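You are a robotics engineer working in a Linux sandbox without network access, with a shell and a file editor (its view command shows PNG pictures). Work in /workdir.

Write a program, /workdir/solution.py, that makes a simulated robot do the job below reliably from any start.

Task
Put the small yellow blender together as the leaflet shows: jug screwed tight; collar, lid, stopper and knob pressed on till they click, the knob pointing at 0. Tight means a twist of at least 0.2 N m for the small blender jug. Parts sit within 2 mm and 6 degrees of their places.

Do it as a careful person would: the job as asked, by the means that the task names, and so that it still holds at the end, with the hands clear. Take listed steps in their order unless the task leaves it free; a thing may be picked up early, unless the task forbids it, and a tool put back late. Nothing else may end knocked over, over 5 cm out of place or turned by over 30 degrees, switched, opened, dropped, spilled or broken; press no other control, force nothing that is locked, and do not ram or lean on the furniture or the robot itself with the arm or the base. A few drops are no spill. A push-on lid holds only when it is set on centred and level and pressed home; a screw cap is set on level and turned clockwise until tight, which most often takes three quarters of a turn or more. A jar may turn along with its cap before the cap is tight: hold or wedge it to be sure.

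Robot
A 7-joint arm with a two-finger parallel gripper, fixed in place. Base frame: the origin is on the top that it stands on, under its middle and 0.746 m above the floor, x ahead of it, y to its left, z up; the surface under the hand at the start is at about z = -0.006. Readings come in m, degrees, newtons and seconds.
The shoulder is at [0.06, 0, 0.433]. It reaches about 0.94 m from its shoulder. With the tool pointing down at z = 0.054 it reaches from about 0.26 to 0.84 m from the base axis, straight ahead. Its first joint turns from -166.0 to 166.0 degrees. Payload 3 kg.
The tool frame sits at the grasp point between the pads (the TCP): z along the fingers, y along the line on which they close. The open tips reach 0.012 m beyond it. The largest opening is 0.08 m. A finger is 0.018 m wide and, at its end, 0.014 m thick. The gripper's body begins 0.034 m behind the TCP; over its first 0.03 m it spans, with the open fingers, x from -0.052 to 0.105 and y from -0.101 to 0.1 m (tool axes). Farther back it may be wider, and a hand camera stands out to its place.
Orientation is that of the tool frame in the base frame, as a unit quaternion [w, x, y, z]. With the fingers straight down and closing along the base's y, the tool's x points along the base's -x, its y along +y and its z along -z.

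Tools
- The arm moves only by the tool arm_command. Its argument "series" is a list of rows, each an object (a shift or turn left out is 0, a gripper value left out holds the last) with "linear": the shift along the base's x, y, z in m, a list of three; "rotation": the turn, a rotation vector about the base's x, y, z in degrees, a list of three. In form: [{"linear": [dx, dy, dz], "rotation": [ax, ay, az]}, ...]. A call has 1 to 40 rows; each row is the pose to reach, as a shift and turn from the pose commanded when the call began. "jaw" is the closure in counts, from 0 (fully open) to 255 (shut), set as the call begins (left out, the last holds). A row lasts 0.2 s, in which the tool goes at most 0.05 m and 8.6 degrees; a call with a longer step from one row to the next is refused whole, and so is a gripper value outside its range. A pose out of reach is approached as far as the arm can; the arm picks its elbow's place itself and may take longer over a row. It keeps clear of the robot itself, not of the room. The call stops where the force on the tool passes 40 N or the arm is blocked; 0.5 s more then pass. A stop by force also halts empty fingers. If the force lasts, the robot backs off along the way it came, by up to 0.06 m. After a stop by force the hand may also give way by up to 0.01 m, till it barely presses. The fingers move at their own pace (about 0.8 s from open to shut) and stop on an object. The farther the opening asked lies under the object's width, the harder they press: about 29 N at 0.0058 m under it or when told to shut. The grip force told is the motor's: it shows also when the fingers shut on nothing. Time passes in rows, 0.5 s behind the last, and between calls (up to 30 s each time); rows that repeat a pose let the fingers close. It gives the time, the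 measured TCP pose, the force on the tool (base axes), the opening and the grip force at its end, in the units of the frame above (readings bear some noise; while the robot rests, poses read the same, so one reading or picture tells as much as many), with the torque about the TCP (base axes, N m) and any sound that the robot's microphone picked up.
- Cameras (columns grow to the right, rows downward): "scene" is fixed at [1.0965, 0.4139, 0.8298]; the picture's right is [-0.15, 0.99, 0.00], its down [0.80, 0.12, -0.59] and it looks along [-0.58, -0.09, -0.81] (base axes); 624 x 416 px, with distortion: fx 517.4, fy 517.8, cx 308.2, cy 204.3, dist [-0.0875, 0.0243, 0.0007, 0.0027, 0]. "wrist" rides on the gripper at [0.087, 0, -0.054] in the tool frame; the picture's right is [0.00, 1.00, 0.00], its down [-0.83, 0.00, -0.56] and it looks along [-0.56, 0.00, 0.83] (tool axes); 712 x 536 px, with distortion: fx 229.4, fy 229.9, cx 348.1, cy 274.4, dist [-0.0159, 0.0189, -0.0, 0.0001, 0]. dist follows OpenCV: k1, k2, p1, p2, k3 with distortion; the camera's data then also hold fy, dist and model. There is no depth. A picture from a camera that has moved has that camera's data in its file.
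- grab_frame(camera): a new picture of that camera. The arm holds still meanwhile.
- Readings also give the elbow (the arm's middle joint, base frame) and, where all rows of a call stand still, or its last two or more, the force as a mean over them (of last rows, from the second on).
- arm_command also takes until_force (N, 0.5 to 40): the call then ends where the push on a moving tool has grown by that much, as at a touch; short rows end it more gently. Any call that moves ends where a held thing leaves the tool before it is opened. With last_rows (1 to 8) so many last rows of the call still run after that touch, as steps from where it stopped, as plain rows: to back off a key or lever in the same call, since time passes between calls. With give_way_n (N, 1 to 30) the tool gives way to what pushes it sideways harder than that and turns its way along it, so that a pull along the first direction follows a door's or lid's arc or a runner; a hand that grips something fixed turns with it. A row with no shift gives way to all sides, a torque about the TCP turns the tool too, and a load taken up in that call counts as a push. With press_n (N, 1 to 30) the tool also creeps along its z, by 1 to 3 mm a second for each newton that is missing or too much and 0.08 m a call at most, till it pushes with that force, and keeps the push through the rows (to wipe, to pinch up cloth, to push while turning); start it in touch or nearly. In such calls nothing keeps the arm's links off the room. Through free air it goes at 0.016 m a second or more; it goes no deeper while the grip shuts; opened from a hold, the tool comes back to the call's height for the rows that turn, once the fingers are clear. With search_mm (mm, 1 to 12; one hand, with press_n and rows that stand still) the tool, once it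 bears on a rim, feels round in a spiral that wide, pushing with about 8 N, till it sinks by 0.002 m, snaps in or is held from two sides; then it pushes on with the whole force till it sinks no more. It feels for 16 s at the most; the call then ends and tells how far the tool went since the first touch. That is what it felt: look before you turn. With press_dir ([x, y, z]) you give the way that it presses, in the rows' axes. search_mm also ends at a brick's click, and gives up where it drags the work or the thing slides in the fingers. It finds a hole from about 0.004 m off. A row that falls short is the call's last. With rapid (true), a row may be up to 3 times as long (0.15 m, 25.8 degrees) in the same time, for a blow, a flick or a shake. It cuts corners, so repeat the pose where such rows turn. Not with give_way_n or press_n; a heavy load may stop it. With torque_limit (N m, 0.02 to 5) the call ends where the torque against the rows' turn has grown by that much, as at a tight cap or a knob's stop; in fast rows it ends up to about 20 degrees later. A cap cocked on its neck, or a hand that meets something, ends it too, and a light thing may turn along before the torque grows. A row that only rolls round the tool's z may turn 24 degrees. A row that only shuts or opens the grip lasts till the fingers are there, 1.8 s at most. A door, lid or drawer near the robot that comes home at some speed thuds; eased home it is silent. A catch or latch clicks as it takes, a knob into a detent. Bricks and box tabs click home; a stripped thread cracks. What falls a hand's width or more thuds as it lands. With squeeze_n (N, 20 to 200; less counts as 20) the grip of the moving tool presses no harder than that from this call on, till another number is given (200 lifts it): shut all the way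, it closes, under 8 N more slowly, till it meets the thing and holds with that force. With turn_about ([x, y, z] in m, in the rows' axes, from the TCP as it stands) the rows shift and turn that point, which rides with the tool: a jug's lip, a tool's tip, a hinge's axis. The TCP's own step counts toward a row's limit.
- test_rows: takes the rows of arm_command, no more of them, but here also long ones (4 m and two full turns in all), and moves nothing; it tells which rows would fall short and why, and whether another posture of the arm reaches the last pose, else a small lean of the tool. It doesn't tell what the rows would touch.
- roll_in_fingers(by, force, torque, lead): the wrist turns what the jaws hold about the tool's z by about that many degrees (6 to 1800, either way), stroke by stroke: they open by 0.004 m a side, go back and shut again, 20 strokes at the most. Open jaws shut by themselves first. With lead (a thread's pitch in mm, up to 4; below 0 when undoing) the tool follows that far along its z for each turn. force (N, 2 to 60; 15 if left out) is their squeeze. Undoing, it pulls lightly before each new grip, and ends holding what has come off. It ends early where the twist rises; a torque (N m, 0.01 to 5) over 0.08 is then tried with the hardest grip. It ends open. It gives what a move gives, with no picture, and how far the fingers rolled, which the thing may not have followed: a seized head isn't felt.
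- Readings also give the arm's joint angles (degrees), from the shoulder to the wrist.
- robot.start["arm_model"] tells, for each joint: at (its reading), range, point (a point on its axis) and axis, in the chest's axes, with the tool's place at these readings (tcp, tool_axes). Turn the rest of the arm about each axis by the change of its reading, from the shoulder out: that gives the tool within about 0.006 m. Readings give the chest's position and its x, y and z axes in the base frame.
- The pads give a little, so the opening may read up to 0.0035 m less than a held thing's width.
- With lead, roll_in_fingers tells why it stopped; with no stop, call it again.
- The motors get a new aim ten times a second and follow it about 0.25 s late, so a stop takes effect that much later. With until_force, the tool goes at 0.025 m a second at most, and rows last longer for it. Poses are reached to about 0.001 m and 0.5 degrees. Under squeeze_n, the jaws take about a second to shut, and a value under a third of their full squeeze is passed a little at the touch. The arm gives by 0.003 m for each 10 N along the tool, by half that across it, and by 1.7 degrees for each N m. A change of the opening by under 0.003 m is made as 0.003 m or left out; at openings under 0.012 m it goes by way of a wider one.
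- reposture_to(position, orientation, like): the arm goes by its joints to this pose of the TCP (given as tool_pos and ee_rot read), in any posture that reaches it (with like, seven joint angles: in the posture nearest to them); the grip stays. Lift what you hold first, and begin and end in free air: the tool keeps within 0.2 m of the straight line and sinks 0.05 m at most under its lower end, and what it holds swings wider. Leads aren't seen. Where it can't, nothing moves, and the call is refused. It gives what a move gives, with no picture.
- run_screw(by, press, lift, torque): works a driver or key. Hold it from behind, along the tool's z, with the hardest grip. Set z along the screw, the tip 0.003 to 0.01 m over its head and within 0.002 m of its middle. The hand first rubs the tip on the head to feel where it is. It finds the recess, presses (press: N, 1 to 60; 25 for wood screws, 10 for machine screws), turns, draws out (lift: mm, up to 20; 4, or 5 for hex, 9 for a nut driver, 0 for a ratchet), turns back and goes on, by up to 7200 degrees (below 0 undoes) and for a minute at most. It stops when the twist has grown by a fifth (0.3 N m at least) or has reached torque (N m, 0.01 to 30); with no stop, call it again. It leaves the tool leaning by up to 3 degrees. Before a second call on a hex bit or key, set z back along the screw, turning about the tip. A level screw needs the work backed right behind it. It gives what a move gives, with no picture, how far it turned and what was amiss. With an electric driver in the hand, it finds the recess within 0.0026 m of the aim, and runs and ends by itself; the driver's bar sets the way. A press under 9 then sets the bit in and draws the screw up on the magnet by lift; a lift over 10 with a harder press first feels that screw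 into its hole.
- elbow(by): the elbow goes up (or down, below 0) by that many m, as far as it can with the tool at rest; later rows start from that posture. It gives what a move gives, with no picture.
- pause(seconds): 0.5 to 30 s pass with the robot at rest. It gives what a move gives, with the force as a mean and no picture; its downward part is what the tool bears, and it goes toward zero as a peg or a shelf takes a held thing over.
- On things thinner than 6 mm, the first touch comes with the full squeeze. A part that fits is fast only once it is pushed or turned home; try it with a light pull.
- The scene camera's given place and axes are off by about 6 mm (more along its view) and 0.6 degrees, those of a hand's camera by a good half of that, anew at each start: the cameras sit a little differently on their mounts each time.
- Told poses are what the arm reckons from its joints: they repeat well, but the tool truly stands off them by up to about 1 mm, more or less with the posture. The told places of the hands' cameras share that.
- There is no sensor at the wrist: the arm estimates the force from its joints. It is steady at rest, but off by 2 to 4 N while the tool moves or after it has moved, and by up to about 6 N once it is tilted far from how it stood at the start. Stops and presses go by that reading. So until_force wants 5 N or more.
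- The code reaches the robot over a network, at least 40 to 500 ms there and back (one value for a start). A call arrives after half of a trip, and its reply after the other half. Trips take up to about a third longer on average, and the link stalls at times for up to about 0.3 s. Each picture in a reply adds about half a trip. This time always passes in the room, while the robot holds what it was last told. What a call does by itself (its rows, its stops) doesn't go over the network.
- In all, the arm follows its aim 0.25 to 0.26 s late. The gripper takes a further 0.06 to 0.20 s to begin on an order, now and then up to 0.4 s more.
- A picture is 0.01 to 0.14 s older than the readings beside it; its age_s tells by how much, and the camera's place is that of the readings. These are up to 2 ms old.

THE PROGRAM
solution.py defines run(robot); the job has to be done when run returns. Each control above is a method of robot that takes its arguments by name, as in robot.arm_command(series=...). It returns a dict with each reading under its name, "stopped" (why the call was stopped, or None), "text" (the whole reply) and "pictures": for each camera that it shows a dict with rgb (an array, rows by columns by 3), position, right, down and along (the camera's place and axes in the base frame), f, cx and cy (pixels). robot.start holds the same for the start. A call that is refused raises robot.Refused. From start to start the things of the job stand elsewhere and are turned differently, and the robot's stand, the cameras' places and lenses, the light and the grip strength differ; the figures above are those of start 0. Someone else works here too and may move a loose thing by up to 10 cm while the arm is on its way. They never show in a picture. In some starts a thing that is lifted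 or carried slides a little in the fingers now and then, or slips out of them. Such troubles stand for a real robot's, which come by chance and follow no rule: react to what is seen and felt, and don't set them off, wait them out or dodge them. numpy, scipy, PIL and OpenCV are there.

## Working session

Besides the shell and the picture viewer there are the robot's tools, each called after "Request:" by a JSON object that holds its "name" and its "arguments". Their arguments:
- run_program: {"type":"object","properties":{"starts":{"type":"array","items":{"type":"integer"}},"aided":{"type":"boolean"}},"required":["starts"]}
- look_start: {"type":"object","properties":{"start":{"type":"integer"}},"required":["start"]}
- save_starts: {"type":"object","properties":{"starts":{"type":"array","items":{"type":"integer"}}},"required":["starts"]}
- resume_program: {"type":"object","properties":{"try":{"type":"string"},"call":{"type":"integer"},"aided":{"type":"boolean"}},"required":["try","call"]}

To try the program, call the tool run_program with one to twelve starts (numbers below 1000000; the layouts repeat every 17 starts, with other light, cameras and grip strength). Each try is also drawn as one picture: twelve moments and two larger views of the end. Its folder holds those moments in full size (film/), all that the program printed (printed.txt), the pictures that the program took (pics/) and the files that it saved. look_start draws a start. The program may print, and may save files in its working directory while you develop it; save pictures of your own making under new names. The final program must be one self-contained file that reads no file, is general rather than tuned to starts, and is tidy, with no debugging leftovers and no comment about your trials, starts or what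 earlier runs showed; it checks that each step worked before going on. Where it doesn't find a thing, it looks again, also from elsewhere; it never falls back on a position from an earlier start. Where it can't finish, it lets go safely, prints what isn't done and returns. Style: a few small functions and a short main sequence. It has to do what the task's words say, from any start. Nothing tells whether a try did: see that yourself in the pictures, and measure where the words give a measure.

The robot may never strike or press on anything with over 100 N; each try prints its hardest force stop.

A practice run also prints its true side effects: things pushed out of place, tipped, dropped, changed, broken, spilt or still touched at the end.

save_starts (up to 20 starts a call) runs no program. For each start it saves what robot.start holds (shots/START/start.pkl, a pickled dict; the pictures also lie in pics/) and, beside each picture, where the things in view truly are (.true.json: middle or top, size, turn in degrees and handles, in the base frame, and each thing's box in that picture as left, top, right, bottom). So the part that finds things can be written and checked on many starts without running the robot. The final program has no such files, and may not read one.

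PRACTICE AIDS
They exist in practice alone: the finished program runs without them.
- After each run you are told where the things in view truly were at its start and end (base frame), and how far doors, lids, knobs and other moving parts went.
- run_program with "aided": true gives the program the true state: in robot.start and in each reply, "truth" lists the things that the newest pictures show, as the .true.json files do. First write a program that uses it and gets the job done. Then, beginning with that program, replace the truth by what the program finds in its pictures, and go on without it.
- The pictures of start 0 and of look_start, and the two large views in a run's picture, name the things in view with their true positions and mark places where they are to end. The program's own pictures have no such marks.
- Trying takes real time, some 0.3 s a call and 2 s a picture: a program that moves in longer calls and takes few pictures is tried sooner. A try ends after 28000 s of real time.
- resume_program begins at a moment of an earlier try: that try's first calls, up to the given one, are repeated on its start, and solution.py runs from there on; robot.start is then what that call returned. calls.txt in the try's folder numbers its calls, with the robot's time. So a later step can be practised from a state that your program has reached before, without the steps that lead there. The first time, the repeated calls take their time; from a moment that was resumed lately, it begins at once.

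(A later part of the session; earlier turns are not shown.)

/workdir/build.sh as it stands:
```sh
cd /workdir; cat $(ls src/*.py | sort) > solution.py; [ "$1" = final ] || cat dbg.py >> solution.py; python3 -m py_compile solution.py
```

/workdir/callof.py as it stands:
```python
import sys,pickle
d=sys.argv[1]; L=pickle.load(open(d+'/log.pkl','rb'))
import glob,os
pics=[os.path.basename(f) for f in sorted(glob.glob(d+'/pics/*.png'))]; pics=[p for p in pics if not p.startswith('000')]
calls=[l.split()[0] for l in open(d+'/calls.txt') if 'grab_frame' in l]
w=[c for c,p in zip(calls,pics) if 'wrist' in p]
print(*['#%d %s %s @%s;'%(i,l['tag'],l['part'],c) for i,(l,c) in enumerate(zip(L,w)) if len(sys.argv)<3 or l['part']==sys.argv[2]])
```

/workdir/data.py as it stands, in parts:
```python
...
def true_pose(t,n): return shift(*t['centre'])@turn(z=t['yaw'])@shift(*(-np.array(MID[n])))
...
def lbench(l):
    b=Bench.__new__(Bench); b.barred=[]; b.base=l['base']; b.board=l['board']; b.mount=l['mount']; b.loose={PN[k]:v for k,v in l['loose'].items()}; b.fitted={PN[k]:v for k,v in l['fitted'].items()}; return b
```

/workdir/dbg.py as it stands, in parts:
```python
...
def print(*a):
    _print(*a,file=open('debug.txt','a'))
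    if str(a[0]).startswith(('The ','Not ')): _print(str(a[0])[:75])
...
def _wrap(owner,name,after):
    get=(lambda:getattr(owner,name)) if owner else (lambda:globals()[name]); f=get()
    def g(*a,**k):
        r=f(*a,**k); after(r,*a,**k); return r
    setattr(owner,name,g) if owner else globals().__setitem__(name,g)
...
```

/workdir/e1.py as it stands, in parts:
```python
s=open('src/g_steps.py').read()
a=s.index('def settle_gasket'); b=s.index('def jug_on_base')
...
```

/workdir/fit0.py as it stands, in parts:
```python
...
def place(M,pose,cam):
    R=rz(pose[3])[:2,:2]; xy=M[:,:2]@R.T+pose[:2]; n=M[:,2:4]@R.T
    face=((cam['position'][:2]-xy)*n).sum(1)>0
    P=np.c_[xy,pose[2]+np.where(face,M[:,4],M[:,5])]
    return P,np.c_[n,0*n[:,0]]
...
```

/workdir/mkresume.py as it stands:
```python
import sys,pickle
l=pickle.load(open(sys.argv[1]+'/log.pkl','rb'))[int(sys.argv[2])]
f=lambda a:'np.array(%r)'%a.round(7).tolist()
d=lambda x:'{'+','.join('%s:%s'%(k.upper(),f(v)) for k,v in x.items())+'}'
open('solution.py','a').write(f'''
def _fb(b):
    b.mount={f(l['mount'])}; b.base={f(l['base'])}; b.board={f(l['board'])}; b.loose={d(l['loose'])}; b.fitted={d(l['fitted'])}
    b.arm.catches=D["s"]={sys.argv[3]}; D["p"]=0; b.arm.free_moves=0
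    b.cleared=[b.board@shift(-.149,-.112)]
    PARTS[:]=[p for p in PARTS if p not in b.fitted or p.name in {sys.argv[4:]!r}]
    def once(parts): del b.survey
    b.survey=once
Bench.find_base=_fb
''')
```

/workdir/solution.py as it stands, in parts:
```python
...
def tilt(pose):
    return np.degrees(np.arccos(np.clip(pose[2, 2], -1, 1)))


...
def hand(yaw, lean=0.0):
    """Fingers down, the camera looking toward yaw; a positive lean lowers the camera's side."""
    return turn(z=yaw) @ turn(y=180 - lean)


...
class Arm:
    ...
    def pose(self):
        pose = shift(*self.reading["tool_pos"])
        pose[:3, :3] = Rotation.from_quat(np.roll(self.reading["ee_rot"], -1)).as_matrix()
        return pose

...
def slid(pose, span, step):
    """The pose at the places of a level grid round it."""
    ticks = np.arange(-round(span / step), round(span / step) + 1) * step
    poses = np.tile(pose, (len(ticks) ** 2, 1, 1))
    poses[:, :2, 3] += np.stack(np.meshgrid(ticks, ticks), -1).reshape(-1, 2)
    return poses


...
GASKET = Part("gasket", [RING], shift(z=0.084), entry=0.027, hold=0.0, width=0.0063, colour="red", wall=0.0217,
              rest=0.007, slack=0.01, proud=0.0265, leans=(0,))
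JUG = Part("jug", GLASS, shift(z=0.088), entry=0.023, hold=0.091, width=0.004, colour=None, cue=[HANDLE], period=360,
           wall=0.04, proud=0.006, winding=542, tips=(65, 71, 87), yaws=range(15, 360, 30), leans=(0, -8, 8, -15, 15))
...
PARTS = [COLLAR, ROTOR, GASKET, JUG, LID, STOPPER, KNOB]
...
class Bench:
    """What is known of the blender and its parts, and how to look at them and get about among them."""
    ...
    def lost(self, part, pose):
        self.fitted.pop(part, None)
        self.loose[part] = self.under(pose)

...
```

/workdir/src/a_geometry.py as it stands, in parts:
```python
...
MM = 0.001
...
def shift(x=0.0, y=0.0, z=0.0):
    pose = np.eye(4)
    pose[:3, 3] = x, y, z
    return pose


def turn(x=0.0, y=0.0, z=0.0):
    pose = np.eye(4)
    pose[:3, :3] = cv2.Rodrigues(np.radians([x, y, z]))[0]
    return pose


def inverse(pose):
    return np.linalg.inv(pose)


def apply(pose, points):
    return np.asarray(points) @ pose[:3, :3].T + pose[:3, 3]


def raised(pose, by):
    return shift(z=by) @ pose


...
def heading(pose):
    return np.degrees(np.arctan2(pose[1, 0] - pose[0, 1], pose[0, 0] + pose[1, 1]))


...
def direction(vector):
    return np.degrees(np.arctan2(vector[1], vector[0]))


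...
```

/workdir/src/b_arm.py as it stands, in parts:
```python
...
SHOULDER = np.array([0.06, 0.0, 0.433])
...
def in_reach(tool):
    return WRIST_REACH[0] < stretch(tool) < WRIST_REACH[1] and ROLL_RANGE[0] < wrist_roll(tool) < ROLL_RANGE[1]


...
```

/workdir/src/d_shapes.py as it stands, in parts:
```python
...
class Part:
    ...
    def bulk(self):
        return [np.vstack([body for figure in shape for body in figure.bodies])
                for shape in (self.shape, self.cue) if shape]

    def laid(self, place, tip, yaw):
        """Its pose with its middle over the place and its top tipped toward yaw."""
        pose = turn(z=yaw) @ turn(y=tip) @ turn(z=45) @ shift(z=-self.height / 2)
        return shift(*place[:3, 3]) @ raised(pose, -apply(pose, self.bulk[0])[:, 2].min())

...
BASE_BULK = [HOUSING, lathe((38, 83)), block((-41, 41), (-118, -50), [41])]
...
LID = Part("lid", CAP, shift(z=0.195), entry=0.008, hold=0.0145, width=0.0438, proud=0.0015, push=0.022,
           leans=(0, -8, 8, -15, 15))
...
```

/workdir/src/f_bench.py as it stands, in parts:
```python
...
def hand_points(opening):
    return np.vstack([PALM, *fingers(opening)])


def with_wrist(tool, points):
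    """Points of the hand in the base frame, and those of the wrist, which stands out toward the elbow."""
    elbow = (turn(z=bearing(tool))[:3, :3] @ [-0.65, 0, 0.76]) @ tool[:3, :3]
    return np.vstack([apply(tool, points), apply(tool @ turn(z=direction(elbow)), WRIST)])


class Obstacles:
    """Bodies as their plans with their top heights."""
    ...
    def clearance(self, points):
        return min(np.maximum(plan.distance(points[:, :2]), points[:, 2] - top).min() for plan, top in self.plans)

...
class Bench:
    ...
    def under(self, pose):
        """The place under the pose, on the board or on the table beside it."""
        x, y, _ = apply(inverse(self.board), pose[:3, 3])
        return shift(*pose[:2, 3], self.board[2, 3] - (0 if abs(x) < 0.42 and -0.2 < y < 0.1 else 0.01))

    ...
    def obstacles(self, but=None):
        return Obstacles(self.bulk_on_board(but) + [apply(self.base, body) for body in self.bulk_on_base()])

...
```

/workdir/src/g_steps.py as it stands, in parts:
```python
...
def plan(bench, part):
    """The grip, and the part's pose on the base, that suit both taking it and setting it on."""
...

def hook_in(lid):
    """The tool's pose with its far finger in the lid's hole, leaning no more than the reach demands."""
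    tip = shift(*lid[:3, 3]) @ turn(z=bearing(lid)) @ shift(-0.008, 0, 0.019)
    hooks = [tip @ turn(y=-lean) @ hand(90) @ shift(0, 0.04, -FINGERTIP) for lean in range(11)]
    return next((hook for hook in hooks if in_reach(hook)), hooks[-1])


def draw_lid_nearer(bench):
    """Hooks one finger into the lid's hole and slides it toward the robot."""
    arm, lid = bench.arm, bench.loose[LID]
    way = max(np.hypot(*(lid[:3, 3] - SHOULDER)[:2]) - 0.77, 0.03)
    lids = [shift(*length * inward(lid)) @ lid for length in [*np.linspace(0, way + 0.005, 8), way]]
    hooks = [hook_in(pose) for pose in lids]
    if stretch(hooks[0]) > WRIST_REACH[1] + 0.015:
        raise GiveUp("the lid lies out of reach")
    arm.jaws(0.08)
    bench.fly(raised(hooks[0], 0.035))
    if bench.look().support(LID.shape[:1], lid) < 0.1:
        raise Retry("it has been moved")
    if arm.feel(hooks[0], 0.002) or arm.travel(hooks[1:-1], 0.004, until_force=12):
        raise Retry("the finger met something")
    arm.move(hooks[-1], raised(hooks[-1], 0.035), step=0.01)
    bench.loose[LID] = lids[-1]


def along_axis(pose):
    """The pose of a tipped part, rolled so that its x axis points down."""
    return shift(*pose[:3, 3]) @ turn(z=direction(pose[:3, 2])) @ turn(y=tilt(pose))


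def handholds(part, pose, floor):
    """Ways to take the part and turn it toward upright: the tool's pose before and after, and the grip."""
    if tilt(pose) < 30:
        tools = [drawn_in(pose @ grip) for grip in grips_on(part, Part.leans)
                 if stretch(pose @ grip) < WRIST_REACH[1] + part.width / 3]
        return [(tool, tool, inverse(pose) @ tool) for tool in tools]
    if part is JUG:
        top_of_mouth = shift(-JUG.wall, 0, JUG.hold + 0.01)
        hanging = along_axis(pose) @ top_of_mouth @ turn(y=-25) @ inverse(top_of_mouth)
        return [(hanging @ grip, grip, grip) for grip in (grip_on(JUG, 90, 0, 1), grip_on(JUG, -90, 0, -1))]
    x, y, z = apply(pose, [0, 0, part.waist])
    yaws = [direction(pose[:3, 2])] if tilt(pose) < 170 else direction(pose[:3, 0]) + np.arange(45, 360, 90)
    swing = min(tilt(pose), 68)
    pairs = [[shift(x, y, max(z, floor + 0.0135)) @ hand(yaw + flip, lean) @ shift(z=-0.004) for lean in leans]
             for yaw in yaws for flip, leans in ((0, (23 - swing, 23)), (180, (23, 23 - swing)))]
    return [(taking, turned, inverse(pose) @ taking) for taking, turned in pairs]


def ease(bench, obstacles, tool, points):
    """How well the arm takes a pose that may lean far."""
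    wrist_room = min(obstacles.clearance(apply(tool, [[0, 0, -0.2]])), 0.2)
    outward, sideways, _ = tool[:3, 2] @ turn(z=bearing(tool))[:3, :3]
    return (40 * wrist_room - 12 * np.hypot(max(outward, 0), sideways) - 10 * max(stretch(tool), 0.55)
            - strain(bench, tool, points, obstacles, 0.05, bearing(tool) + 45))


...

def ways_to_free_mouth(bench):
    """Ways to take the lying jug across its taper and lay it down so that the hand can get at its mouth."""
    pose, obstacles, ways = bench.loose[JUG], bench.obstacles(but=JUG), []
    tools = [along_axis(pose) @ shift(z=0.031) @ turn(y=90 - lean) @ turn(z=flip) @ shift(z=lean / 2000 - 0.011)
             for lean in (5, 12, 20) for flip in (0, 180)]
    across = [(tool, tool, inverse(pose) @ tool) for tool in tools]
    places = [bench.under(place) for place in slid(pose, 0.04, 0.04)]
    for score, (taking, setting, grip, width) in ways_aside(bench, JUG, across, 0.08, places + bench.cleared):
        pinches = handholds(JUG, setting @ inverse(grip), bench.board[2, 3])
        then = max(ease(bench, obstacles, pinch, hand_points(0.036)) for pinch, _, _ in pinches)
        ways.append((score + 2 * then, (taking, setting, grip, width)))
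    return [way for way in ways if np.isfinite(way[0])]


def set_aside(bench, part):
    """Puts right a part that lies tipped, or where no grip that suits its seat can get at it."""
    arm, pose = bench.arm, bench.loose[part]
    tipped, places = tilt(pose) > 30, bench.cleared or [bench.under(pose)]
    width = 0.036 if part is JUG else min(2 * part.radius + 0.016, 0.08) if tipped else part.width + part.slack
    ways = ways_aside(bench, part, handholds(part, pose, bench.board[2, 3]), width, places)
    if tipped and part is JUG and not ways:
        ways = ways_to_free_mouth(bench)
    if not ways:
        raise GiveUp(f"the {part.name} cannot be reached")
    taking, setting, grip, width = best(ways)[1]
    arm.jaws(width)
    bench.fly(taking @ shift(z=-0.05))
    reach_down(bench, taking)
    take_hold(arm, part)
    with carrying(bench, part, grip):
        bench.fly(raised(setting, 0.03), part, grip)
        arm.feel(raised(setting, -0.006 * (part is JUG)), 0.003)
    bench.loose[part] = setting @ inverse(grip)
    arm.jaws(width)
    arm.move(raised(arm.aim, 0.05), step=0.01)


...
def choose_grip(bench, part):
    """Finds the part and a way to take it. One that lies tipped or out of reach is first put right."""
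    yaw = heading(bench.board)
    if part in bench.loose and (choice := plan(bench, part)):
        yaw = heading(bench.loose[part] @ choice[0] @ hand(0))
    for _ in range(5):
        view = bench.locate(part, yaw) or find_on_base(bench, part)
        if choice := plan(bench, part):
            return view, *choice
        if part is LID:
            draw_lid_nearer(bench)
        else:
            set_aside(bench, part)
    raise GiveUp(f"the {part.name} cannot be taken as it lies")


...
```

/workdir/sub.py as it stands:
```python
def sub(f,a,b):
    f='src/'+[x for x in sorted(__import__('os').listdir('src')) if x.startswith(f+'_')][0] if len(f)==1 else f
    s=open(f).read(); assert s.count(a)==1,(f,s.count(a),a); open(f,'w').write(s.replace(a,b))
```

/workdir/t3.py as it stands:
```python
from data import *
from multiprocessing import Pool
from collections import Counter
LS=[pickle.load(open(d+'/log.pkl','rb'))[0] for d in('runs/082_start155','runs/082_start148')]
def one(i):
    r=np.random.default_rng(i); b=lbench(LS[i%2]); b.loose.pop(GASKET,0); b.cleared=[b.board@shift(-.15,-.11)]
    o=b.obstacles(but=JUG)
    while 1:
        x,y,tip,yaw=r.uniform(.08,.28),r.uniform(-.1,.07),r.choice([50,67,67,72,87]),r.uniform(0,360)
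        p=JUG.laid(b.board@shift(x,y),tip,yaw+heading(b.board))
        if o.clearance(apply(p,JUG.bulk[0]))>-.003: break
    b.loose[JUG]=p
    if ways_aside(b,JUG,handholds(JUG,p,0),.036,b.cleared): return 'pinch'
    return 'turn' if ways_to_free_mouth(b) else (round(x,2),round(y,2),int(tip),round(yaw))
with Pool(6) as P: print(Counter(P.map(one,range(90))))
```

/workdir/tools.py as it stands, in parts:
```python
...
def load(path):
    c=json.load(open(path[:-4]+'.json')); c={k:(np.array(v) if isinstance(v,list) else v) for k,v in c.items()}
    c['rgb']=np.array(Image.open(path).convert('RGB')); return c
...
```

```bash
cd /workdir && python3 - <<'E'
s=open('t3.py').read()
s=s.replace("""    return 'turn' if ways_to_free_mouth(b) else (round(x,2),round(y,2),int(tip),round(yaw))""","""    if ways_to_free_mouth(b): return 'turn'
    T=[along_axis(p)@shift(z=.031)@turn(y=90-l)@turn(z=f)@shift(z=l/2000-.011) for l in(5,12,20) for f in(0,180)]
    R=[t for t in T if in_reach(t) and in_reach(raised(t,.05))]
    if not R: return 'reach %d'%(yaw//90)
    if max(o.clearance(with_wrist(t,hand_points(.08))) for t in R)<.002: return 'room %.2f %.2f %d %d'%(x,y,tip,yaw)
    return 'setting'""")
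open('t3.py','w').write(s)
E
export OMP_NUM_THREADS=1 OPENBLAS_NUM_THREADS=1; python3 t3.py; grep -h -o 'leaflet[^}]*}' shots/100[0-5]/pics/000_scene.true.json | head -3 | cut -c1-200; python3 - <<'E'
import json,glob,numpy as np
from data import *
seen=set()
for f in sorted(glob.glob('shots/10*/pics/000_scene.true.json')):
    k=int(f.split('/')[1])%17; T=json.load(open(f)); T=T if isinstance(T,list) else T.get('things',T); T={t['name'].split()[-1]:t for t in T}
    if k in seen or 'leaflet' not in T or 'base' not in T: continue
    seen.add(k); B=true_pose(T['base'],'base'); t=T['leaflet']
    print((apply(inverse(B),t['centre'])[:2]*1e3).round(),round(t['yaw']-T['base']['yaw']),end=' ')
print(t['size'])
E
```

```text
Counter({'pinch': 30, 'turn': 27, 'reach 1': 5, 'reach 2': 4, 'room 0.13 -0.05 67 33': 1, 'room 0.14 0.05 72 1': 1, 'room 0.13 0.06 50 64': 1, 'room 0.25 -0.04 50 309': 1, 'room 0.22 0.04 67 16': 1, 'room 0.16 0.02 87 29': 1, 'room 0.16 0.06 67 21': 1, 'room 0.12 0.04 67 37': 1, 'room 0.24 -0.08 67 276': 1, 'room 0.25 0.05 87 11': 1, 'room 0.22 0.07 67 348': 1, 'room 0.18 0.03 67 317': 1, 'room 0.23 0.02 67 21': 1, 'room 0.15 0.02 72 343': 1, 'room 0.13 0.01 67 23': 1, 'room 0.24 -0.06 67 290': 1, 'room 0.14 0.05 87 75': 1, 'room 0.19 0.07 87 181': 1, 'room 0.17 0.04 50 37': 1, 'room 0.16 0.02 67 347': 1, 'room 0.15 -0.06 72 319': 1, 'room 0.23 0.05 67 318': 1, 'room 0.26 0.03 67 83': 1, 'room 0.20 0.03 50 7': 1})
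leaflet", "centre": [0.371, 0.479, 0.13], "size": [0.42, 0.193, 0.265], "yaw": 34.0, "tilt": 0, "foot_top_z": [-0.003, 0.262], "box": [83, 69, 245, 271]}
leaflet", "centre": [0.249, 0.485, 0.126], "size": [0.42, 0.193, 0.265], "yaw": 39.0, "tilt": 0, "foot_top_z": [-0.007, 0.258], "box": [332, 50, 508, 251]}
leaflet", "centre": [0.3, 0.572, 0.124], "size": [0.42, 0.193, 0.265], "yaw": 40.0, "tilt": 0, "foot_top_z": [-0.009, 0.256], "box": [77, 48, 287, 247]}
[  9. 274.] 7 [ -1. 269.] 1 [-49. 267.] -2 [ 25. 287.] -1 [ 82. 226.] 3 [-32. 259.] 1 [ 83. 284.] 13 [-42. 253.] -5 [-98. 284.] -17 [-17. 273.] 13 [ -2. 237.] -4 [ 12. 291.] 9 [ 36. 250.] 4 [-23. 240.] 3 [-13. 285.] 0 [-36. 258.] -12 [ 31. 266.] 4 [0.42, 0.193, 0.265]
```

```bash
cd /workdir && cat > e.py <<'E'
from sub import sub
sub('g','''    tools = [along_axis(pose) @ shift(z=0.031) @ turn(y=90 - lean) @ turn(z=flip) @ shift(z=lean / 2000 - 0.011)
             for lean in (5, 12, 20) for flip in (0, 180)]
''','''    taper = along_axis(pose) @ shift(z=0.031)
    tools = [taper @ turn(z=roll) @ turn(y=90 - lean) @ turn(z=flip) @ shift(z=lean / 2000 - 0.011)
             for roll in (0, -18, 18, -35, 35) for lean in (3, 15) for flip in (0, 180)]
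''')
sub('g','slid(pose, 0.04, 0.04)]','slid(taper, 0.05, 0.05)[::2]]')
E
python3 e.py; sed -i 's/@shift(z=.031)@turn(y=90-l)/@shift(z=.031)@turn(z=ro)@turn(y=90-l)/; s/for l in(5,12,20)/for ro in(0,-18,18,-35,35) for l in(3,15)/' t3.py; export OMP_NUM_THREADS=1 OPENBLAS_NUM_THREADS=1; time python3 t3.py; bash build.sh; python3 mkresume.py runs/082_start155 0 1; cat >> solution.py <<'E'
PARTS[4:]=[]
_f0=Bench.find_base
def _f1(b): _f0(b); b.lost(JUG,shift(.65,.29)); b.cleared.append(b.board@shift(.19,.005))
Bench.find_base=_f1
E
cat >> dbg.py <<'E'
_wrap(None,'take_hold',lambda r,a,part:print('  hold',a.opening,a.reading['grip_force'],round(tilt(a.pose@hand(0)))))
E
tail -1 dbg.py >> solution.py
```

```text
Counter({'turn': 50, 'pinch': 30, 'room 0.14 0.05 72 1': 1, 'room 0.13 0.06 50 64': 1, 'room 0.12 0.04 67 37': 1, 'room 0.22 0.07 67 348': 1, 'room 0.18 0.03 67 317': 1, 'room 0.15 0.02 72 343': 1, 'room 0.13 0.01 67 23': 1, 'room 0.16 0.02 67 347': 1, 'reach 2': 1, 'room 0.23 0.05 67 318': 1})
real	0m11.051s
user	0m20.859s
sys	0m0.085s
```

Request:
{"name": "resume_program", "arguments": {"try": "082_start155", "call": 111}}

```text
start 155: the program ran to its end; ended at 475 s after 74 calls; force stops 0; side effects: none; picture: runs/083_start155/film.png
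truly, at the start (base frame, m): yellow motor base middle [0.545, 0.206, 0.047], turned 31.0 degrees; steel rotor middle [0.373, 0.008, 0.024], turned 31.0 degrees; rubber gasket middle [0.354, 0.136, 0.014], turned 31.0 degrees; screw collar middle [0.458, 0.059, 0.02], turned 43.0 degrees; small blender jug middle [0.678, 0.317, 0.063], turned 51.0 degrees; small jug lid middle [0.815, 0.378, 0.018], turned 31.0 degrees; white stopper middle [0.809, 0.252, 0.017], turned 31.0 degrees; speed knob middle [0.723, 0.201, 0.014], turned 81.0 degrees; blue drying board middle [0.556, 0.188, 0.005], turned 31.0 degrees; small blender leaflet middle [0.455, 0.517, 0.128], turned 44.0 degrees
truly, at the end (base frame, m): yellow motor base middle [0.545, 0.206, 0.047], turned 31.0 degrees; steel rotor middle [0.53, 0.231, 0.097], turned 30.0 degrees; rubber gasket middle [0.53, 0.232, 0.091], turned 33.0 degrees; screw collar middle [0.53, 0.231, 0.092], turned 30.0 degrees; small blender jug middle [0.512, 0.22, 0.151], turned 30.0 degrees; small jug lid middle [0.815, 0.378, 0.018], turned 31.0 degrees; white stopper middle [0.809, 0.252, 0.017], turned 31.0 degrees; speed knob middle [0.723, 0.201, 0.014], turned 81.0 degrees; blue drying board middle [0.556, 0.188, 0.005], turned 31.0 degrees; small blender leaflet middle [0.455, 0.517, 0.128], turned 44.0 degrees
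catches 1 pops 1
```

```bash
cd /workdir && sed 's/  */ /g' runs/083*/debug.txt | cut -c1-100 | head -24
```

```text
 spot [248 #0] jug 0.78 [154.79 16.03 18.01] 49
 spot [279 #1] jug 0.77 [154.91 15.55 17.9 ] 49
 hold 0.005 36.9 22
 touch h 104.4 short 7.1 [0.12 0.24]
 spot [339 #2] jug 0.78 [-158.61 -117.57 0. ] 0
 hold 0.0042 37.5 3
[360 #3] JUG yaw -20 lean 2 open 0.0042 F 38 dz 0.4
 in hand [-0.17 -0.28 0.02] [ 0.33 -0.23 -0.81] 0.0042
 touch h 198.1 short 5.5 [-0.51 0.01]
 jug on base [ 0. 0. 6.35 -179.93] base [-0.57 0.02 0.29]
 rim 0.0518 [-3.4, -1.1, 6.7] 199
 heard pop t 409.4 rows 22 ['torque_limit']
 stroke 306 [-0.06] [-0.4 -0.8 5.9]
 heard snap t 415.2 rows 2 ['jaw']
 jug on base [ 0. -0. 2.82 -123.85] base [-0.5 -0.15 1.38]
 rim 0.0512 [-2.9, -0.2, 6.5] 199
 stroke 543 [0. 0.12 0.17 0.16 0.15 0.14 0.26 0.25 0.35 0.29 0.41 0.71] [-1.7 -0.4 5.6]
 jug on base [ 0. -0. 0.4 -0.04] base [-0.5 -0.24 0.03]
 inspect 0.82 [-0.76 3.39 -0.33] base [ 0.35 -3.3 -0.24]
```

```bash
cd /workdir && bash build.sh; python3 mkresume.py runs/082_start148 0 1; cat >> solution.py <<'E'
PARTS[3:]=[]
_f0=Bench.find_base
def _f1(b): _f0(b); b.lost(GASKET,shift(.33,.32))
Bench.find_base=_f1
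E
python3 callof.py runs/074_start125 jug | cut -c1-200
```

```text
#28 survey jug @106; #29 survey jug @108; #30 survey jug @110; #31 survey jug @112; #32 survey jug @115; #33 locate jug @117; #34 locate jug @119; #35 locate jug @130; #36 pick_up jug @133; #37 grip_a
```

Request:
{"name": "resume_program", "arguments": {"try": "082_start148", "call": 116}}

```text
start 148: the program ran to its end; ended at 315 s after 43 calls; force stops 0; side effects: none; picture: runs/084_start148/film.png
truly, at the start (base frame, m): yellow motor base middle [0.42, 0.381, 0.047], turned 50.0 degrees; steel rotor middle [0.321, 0.137, 0.025], turned 50.0 degrees; rubber gasket middle [0.261, 0.253, 0.014], turned 50.0 degrees; screw collar middle [0.385, 0.214, 0.021], turned 62.0 degrees; small blender jug middle [0.509, 0.529, 0.063], turned 70.0 degrees; small jug lid middle [0.619, 0.632, 0.019], turned 50.0 degrees; white stopper middle [0.654, 0.51, 0.017], turned 50.0 degrees; speed knob middle [0.59, 0.434, 0.014], turned 100.0 degrees; small blender leaflet middle [0.214, 0.594, 0.128], turned 54.0 degrees; blue drying board middle [0.436, 0.367, 0.005], turned 50.0 degrees
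truly, at the end (base frame, m): yellow motor base middle [0.42, 0.381, 0.047], turned 50.0 degrees; steel rotor middle [0.397, 0.4, 0.098], turned 56.0 degrees; rubber gasket middle [0.397, 0.4, 0.092], turned -85.0 degrees; screw collar middle [0.397, 0.4, 0.093], turned 50.0 degrees; small blender jug middle [0.509, 0.529, 0.063], turned 70.0 degrees; small jug lid middle [0.619, 0.632, 0.019], turned 50.0 degrees; white stopper middle [0.654, 0.511, 0.017], turned 50.0 degrees; speed knob middle [0.59, 0.434, 0.014], turned 100.0 degrees; blue drying board middle [0.436, 0.367, 0.005], turned 50.0 degrees; small blender leaflet middle [0.214, 0.594, 0.128], turned 54.0 degrees
catches 1 pops 0
```

```bash
cd /workdir && sed 's/  */ /g' runs/084*/debug.txt | cut -c1-100 | head -16
```

```text
 spot [240 #0] gasket 0.99 [-101.23 5.65 0. ] 0
 hold 0.0039 29.7 15
 spot [264 #1] gasket 0.99 [-151.1 -112.31 0. ] 0
 hold 0.006 30.1 0
[274 #2] GASKET yaw 6 lean 0 open 0.0060 F 30 dz -7.0
 in hand [0.08 1.3 0.5 ] [-0. 0. -0.] 0.006
 touch h 122.4 short 4.2 [-0.13 -0.04]
 inspect 0.45 [ 0.15 0.34 -4.74] base [ 0.04 0.27 -0.04]
 inspect 0.92 [ 0.33 0.6 -12.77] base [ 0.09 0.22 -0.02]
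 inspect 0.39 [ 0.13 0.13 -3.66] base [0.2 0.12 0.01]
```

```bash
cd /workdir && cat > force_taper.txt <<'E'
PARTS[4:]=[]
_wa=ways_aside
def ways_aside(*a):
    globals()['ways_aside']=_wa; return []
def screw_tight(b): pass
E
bash build.sh; python3 mkresume.py runs/074_start125 34 1; cat force_taper.txt >> solution.py
```

```text
(no output)
```

Request:
{"name": "resume_program", "arguments": {"try": "074_start125", "call": 119}}

```text
start 125: the program ran to its end; ended at 650 s after 49 calls; force stops 0; side effects: none; picture: runs/085_start125/film.png
truly, at the start (base frame, m): yellow motor base middle [0.53, 0.189, 0.049], turned 30.0 degrees; steel rotor middle [0.354, -0.007, 0.026], turned 30.0 degrees; rubber gasket middle [0.337, 0.122, 0.016], turned 30.0 degrees; screw collar middle [0.441, 0.043, 0.022], turned 42.0 degrees; small blender jug middle [0.664, 0.298, 0.065], turned 50.0 degrees; small jug lid middle [0.802, 0.357, 0.02], turned 30.0 degrees; white stopper middle [0.794, 0.232, 0.019], turned 30.0 degrees; speed knob middle [0.708, 0.181, 0.016], turned 80.0 degrees; small blender leaflet middle [0.395, 0.418, 0.13], turned 26.0 degrees; blue drying board middle [0.54, 0.171, 0.007], turned 30.0 degrees
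truly, at the end (base frame, m): yellow motor base middle [0.529, 0.189, 0.049], turned 30.0 degrees; steel rotor middle [0.354, -0.007, 0.026], turned 30.0 degrees; rubber gasket middle [0.516, 0.213, 0.092], turned 25.0 degrees; screw collar middle [0.515, 0.214, 0.095], turned 30.0 degrees; small blender jug middle [0.532, 0.225, 0.16], turned -148.0 degrees; small jug lid middle [0.802, 0.357, 0.02], turned 30.0 degrees; white stopper middle [0.794, 0.232, 0.019], turned 30.0 degrees; speed knob middle [0.689, 0.151, 0.016], turned 80.0 degrees; blue drying board middle [0.54, 0.171, 0.007], turned 30.0 degrees; small blender leaflet middle [0.395, 0.418, 0.13], turned 26.0 degrees
catches 0 pops 1
```

```bash
cd /workdir && sed 's/  */ /g' runs/085*/debug.txt | cut -c1-100 | head -24
```

```text
 spot [451 #0] jug 0.67 [177.44 -42. 23.57] 74
 hold 0.049 41.7 19
 touch h 40.1 short 3.4 [ 0.19 -0.7 ]
 spot [514 #1] jug 0.66 [-177.62 -93.84 37.63] 87
 spot [546 #2] jug 0.68 [-178.14 -93.28 37.17] 87
 hold 0.011 42.0 61
 spot [601 #3] jug 0.91 [-150.18 -112.51 0. ] 0
 hold 0.0049 42.2 3
[622 #4] JUG yaw 20 lean 2 open 0.0049 F 42 dz 0.0
 in hand [0.21 0.6 0.03] [-0.3 0.18 0.1 ] 0.0049
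 heard pop t 638.2 rows 15 ['until_force']
 touch h 198.2 short 5.9 [ 0.1 -0.42]
 inspect 0.50 [ 6.39 5.13 50.85] base [-0.41 -4.12 -0.14]
```

```bash
cd /workdir && cat > t4.py <<'E'
from data import *
from multiprocessing import Pool
LS=[pickle.load(open(d+'/log.pkl','rb'))[0] for d in('runs/082_start155','runs/082_start148')]
NOM=dict(rotor=(-250,-110),gasket=(-200,10),collar=(-150,-110),jug=(190,5),knob=(150,-125),stopper=(250,-125),lid=(260,-20))
def one(a):
    k,tipped,i=a; P=PARTS[k]; r=np.random.default_rng(i); b=lbench(LS[i%2]); at=lambda p:b.board@shift(*MM*np.array(NOM[p.name]))
    b.fitted={p:p.seat for p in PARTS[:k]}; b.loose={p:at(p) for p in PARTS[k:]}; b.cleared=[at(p) for p in PARTS[:k+1] if not p.rest]
    o=b.obstacles(but=P); low=Obstacles([apply(b.base,x) for x in BASE_BULK]+[apply(v,p.bulk[0]) for p,v in b.loose.items() if p is not P])
    while 1:
        t=r.uniform(); x,y=t*MM*np.array(NOM[P.name])+(1-t)*P.seat[:2,3]+r.normal(0,.025,2); yaw=r.uniform(0,360); tip=r.choice(P.tips) if tipped else 0
        p=P.laid(b.board@shift(x,y),tip,yaw+heading(b.board))
        if low.clearance(apply(p,P.bulk[0]))>0: break
    b.loose[P]=p
    w=.036 if P is JUG else min(2*P.radius+.016,.08) if tipped else P.width+P.slack
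    if plan(b,P) or P is not LID and ways_aside(b,P,handholds(P,p,b.board[2,3]),w,b.cleared[:1]): return None
    return '(%d,%d%s)'%(x*1e3,y*1e3,' %d/%d'%(tip,yaw) if tipped else '')
with Pool(6) as Q:
  for k,P in enumerate(PARTS):
    for tipped in (0,1) if P.tips and P is not JUG else (0,):
        R=[x for x in Q.map(one,[(k,tipped,i) for i in range(40)]) if x]; print(P.name,tipped,len(R),*R[:6])
E
export OMP_NUM_THREADS=1 OPENBLAS_NUM_THREADS=1; time python3 t4.py
```

```text
collar 0 0
collar 1 19 (-98,-54 90/5) (-117,-60 180/98) (-115,-53 90/264) (-145,-62 90/29) (-86,-75 90/81) (-124,-103 90/341)
rotor 0 0
rotor 1 18 (-162,-54 127/5) (-107,-48 127/341) (-78,-39 127/33) (-85,1 127/209) (-90,-123 127/134) (-148,-75 127/81)
gasket 0 0
jug 0 0
lid 0 2 (132,28) (107,21)
stopper 0 1 (61,-78)
stopper 1 28 (174,-71 90/98) (174,-80 90/233) (231,-76 90/29) (82,-67 63/17) (163,-84 63/81) (138,-61 90/66)
knob 0 2 (63,-79) (57,-71)
knob 1 24 (137,-81 90/29) (101,-118 90/81) (15,-134 180/283) (63,-79 180/64) (187,-122 90/327) (123,-149 90/16)
real	0m32.753s
user	1m2.514s
sys	0m0.144s
```

```bash
cd /workdir && cat > e.py <<'E'
from sub import sub
sub('g','''def handholds(part, pose, floor):
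''','''def across(part, pose, floor, flip, lean):
    """Poses of the tool that close across a tipped part: on the jug's taper, or else at the part's waist."""
    if part is JUG:
        grip = turn(y=90 - lean) @ turn(z=flip) @ shift(z=lean / 2000 - 0.011)
        return [along_axis(pose) @ shift(z=0.031) @ turn(z=roll) @ grip for roll in (0, -18, 18, -35, 35)]
    x, y, z = apply(pose, [0, 0, part.waist])
    yaws = [direction(pose[:3, 2])] if tilt(pose) < 170 else direction(pose[:3, 0]) + np.arange(45, 360, 90)
    return [shift(x, y, max(z, floor + 0.0135)) @ hand(yaw + flip, lean) @ shift(z=-0.004) for yaw in yaws]


def handholds(part, pose, floor):
''')
s=open('src/g_steps.py').read()
a=s.index("    x, y, z = apply(pose, [0, 0, part.waist])",s.index('def handholds')); b=s.index('\n\ndef ease')
s=s[:a]+'''    start, end = 23 - min(tilt(pose), 68), 23
    pairs = [pair for flip, leans in ((0, (start, end)), (180, (end, start)))
             for pair in zip(*[across(part, pose, floor, flip, lean) for lean in leans])]
    return [(taking, turned, inverse(pose) @ taking) for taking, turned in pairs]
'''+s[b:]
a,b=s.index('def ways_to_free_mouth'),s.index('\n\ndef set_aside')
s=s[:a]+'''def ways_to_lay_anew(bench, part, width):
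    """Ways to lay a tipped part down again so that the hand, at this opening, can then turn it toward upright."""
    pose, floor, obstacles, ways = bench.loose[part], bench.board[2, 3], bench.obstacles(but=part), []
    leans, opening = ((3, 15), 0.08) if part is JUG else ((0, -15, 15, -30, 23), width)
    takings = [(tool, tool, inverse(pose) @ tool)
               for flip in (0, 180) for lean in leans for tool in across(part, pose, floor, flip, lean)]
    places = [bench.under(place) for place in slid(takings[0][0], 0.05, 0.05)[::2]]
    for score, (taking, setting, grip, _) in ways_aside(bench, part, takings, opening, places + bench.cleared):
        then = max(ease(bench, obstacles, tool, hand_points(width))
                   for tool, _, _ in handholds(part, setting @ inverse(grip), floor))
        ways.append((score + 2 * then, (taking, setting, grip, opening)))
    return [way for way in ways if np.isfinite(way[0])]
'''+s[b:]
open('src/g_steps.py','w').write(s)
sub('g','''    if tipped and part is JUG and not ways:
        ways = ways_to_free_mouth(bench)
''','''    if tipped and not ways:
        ways = ways_to_lay_anew(bench, part, width)
''')
sub('g','''    for _ in range(5):
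        view = bench.locate''','''    for _ in range(8):
        view = bench.locate''')
sub('g','''        if part is LID:
            draw_lid''','''        if part is LID and too_far(bench.loose[LID]) > 0:
            draw_lid''')
sub('g','''way = max(np.hypot(*(lid[:3, 3] - SHOULDER)[:2]) - 0.77, 0.03)''','''way = max(too_far(lid), 0.03)''')
sub('g','''def hook_in(lid):''','''def too_far(lid):
    """By how much the lid lies beyond where the hand takes it with ease."""
    return np.hypot(*(lid[:3, 3] - SHOULDER)[:2]) - 0.77


def hook_in(lid):''')
sub('g','''    places = [bench.under(place) for place in slid(takings[0][0], 0.05, 0.05)[::2]]
''','''    places = [place for place in map(bench.under, slid(takings[0][0], 0.05, 0.05)[::2]) if place[2, 3] == floor]
''')
E
python3 e.py; sed -i 's/b.cleared\[:1\]): return None/b.cleared[:1]) or tipped and ways_to_lay_anew(b,P,w): return None/; s/P is not LID and ways/ways/' t4.py; export OMP_NUM_THREADS=1 OPENBLAS_NUM_THREADS=1; time python3 t4.py; grep -l ' 180$' runs/0[3-6]*/debug.txt | head -5;  grep -l 'collar.* 90$' runs/0[3-6]*/debug.txt | head -5
```

```text
collar 0 0
collar 1 8 (-115,-53 90/264) (-86,-75 90/81) (-118,-106 90/132) (-92,-93 90/112) (-98,-12 90/253) (-85,-72 90/235)
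rotor 0 0
rotor 1 8 (-78,-39 127/33) (-85,1 127/209) (-90,-123 127/134) (-115,-69 127/283) (-125,-36 127/125) (-146,-47 127/267)
gasket 0 0
jug 0 0
lid 0 2 (132,28) (107,21)
stopper 0 1 (61,-78)
stopper 1 7 (82,-67 63/17) (138,-61 90/66) (246,-117 63/341) (88,-12 90/64) (72,-88 90/219) (77,-53 63/213)
knob 0 2 (63,-79) (57,-71)
knob 1 11 (15,-134 180/283) (63,-79 180/64) (87,-93 90/21) (72,-64 90/188) (24,-134 90/235) (109,-115 90/40)
runs/037_start29/debug.txt
runs/051_start29/debug.txt
runs/054_start29/debug.txt
runs/055_start15/debug.txt
real	0m39.567s
user	1m15.732s
sys	0m0.115s
```

```bash
cd /workdir && bash build.sh final && wc solution.py && awk 'length>120' solution.py; python -m pyflakes solution.py; grep -n "print(" solution.py
```

```text
 1427  7872 63212 solution.py
1400:            print(f"The {part.name}: {trouble}")
1426:        print(f"Not done: {', '.join(part.name for part in left)} ({trouble})")
python3.13: No module named pyflakes
```

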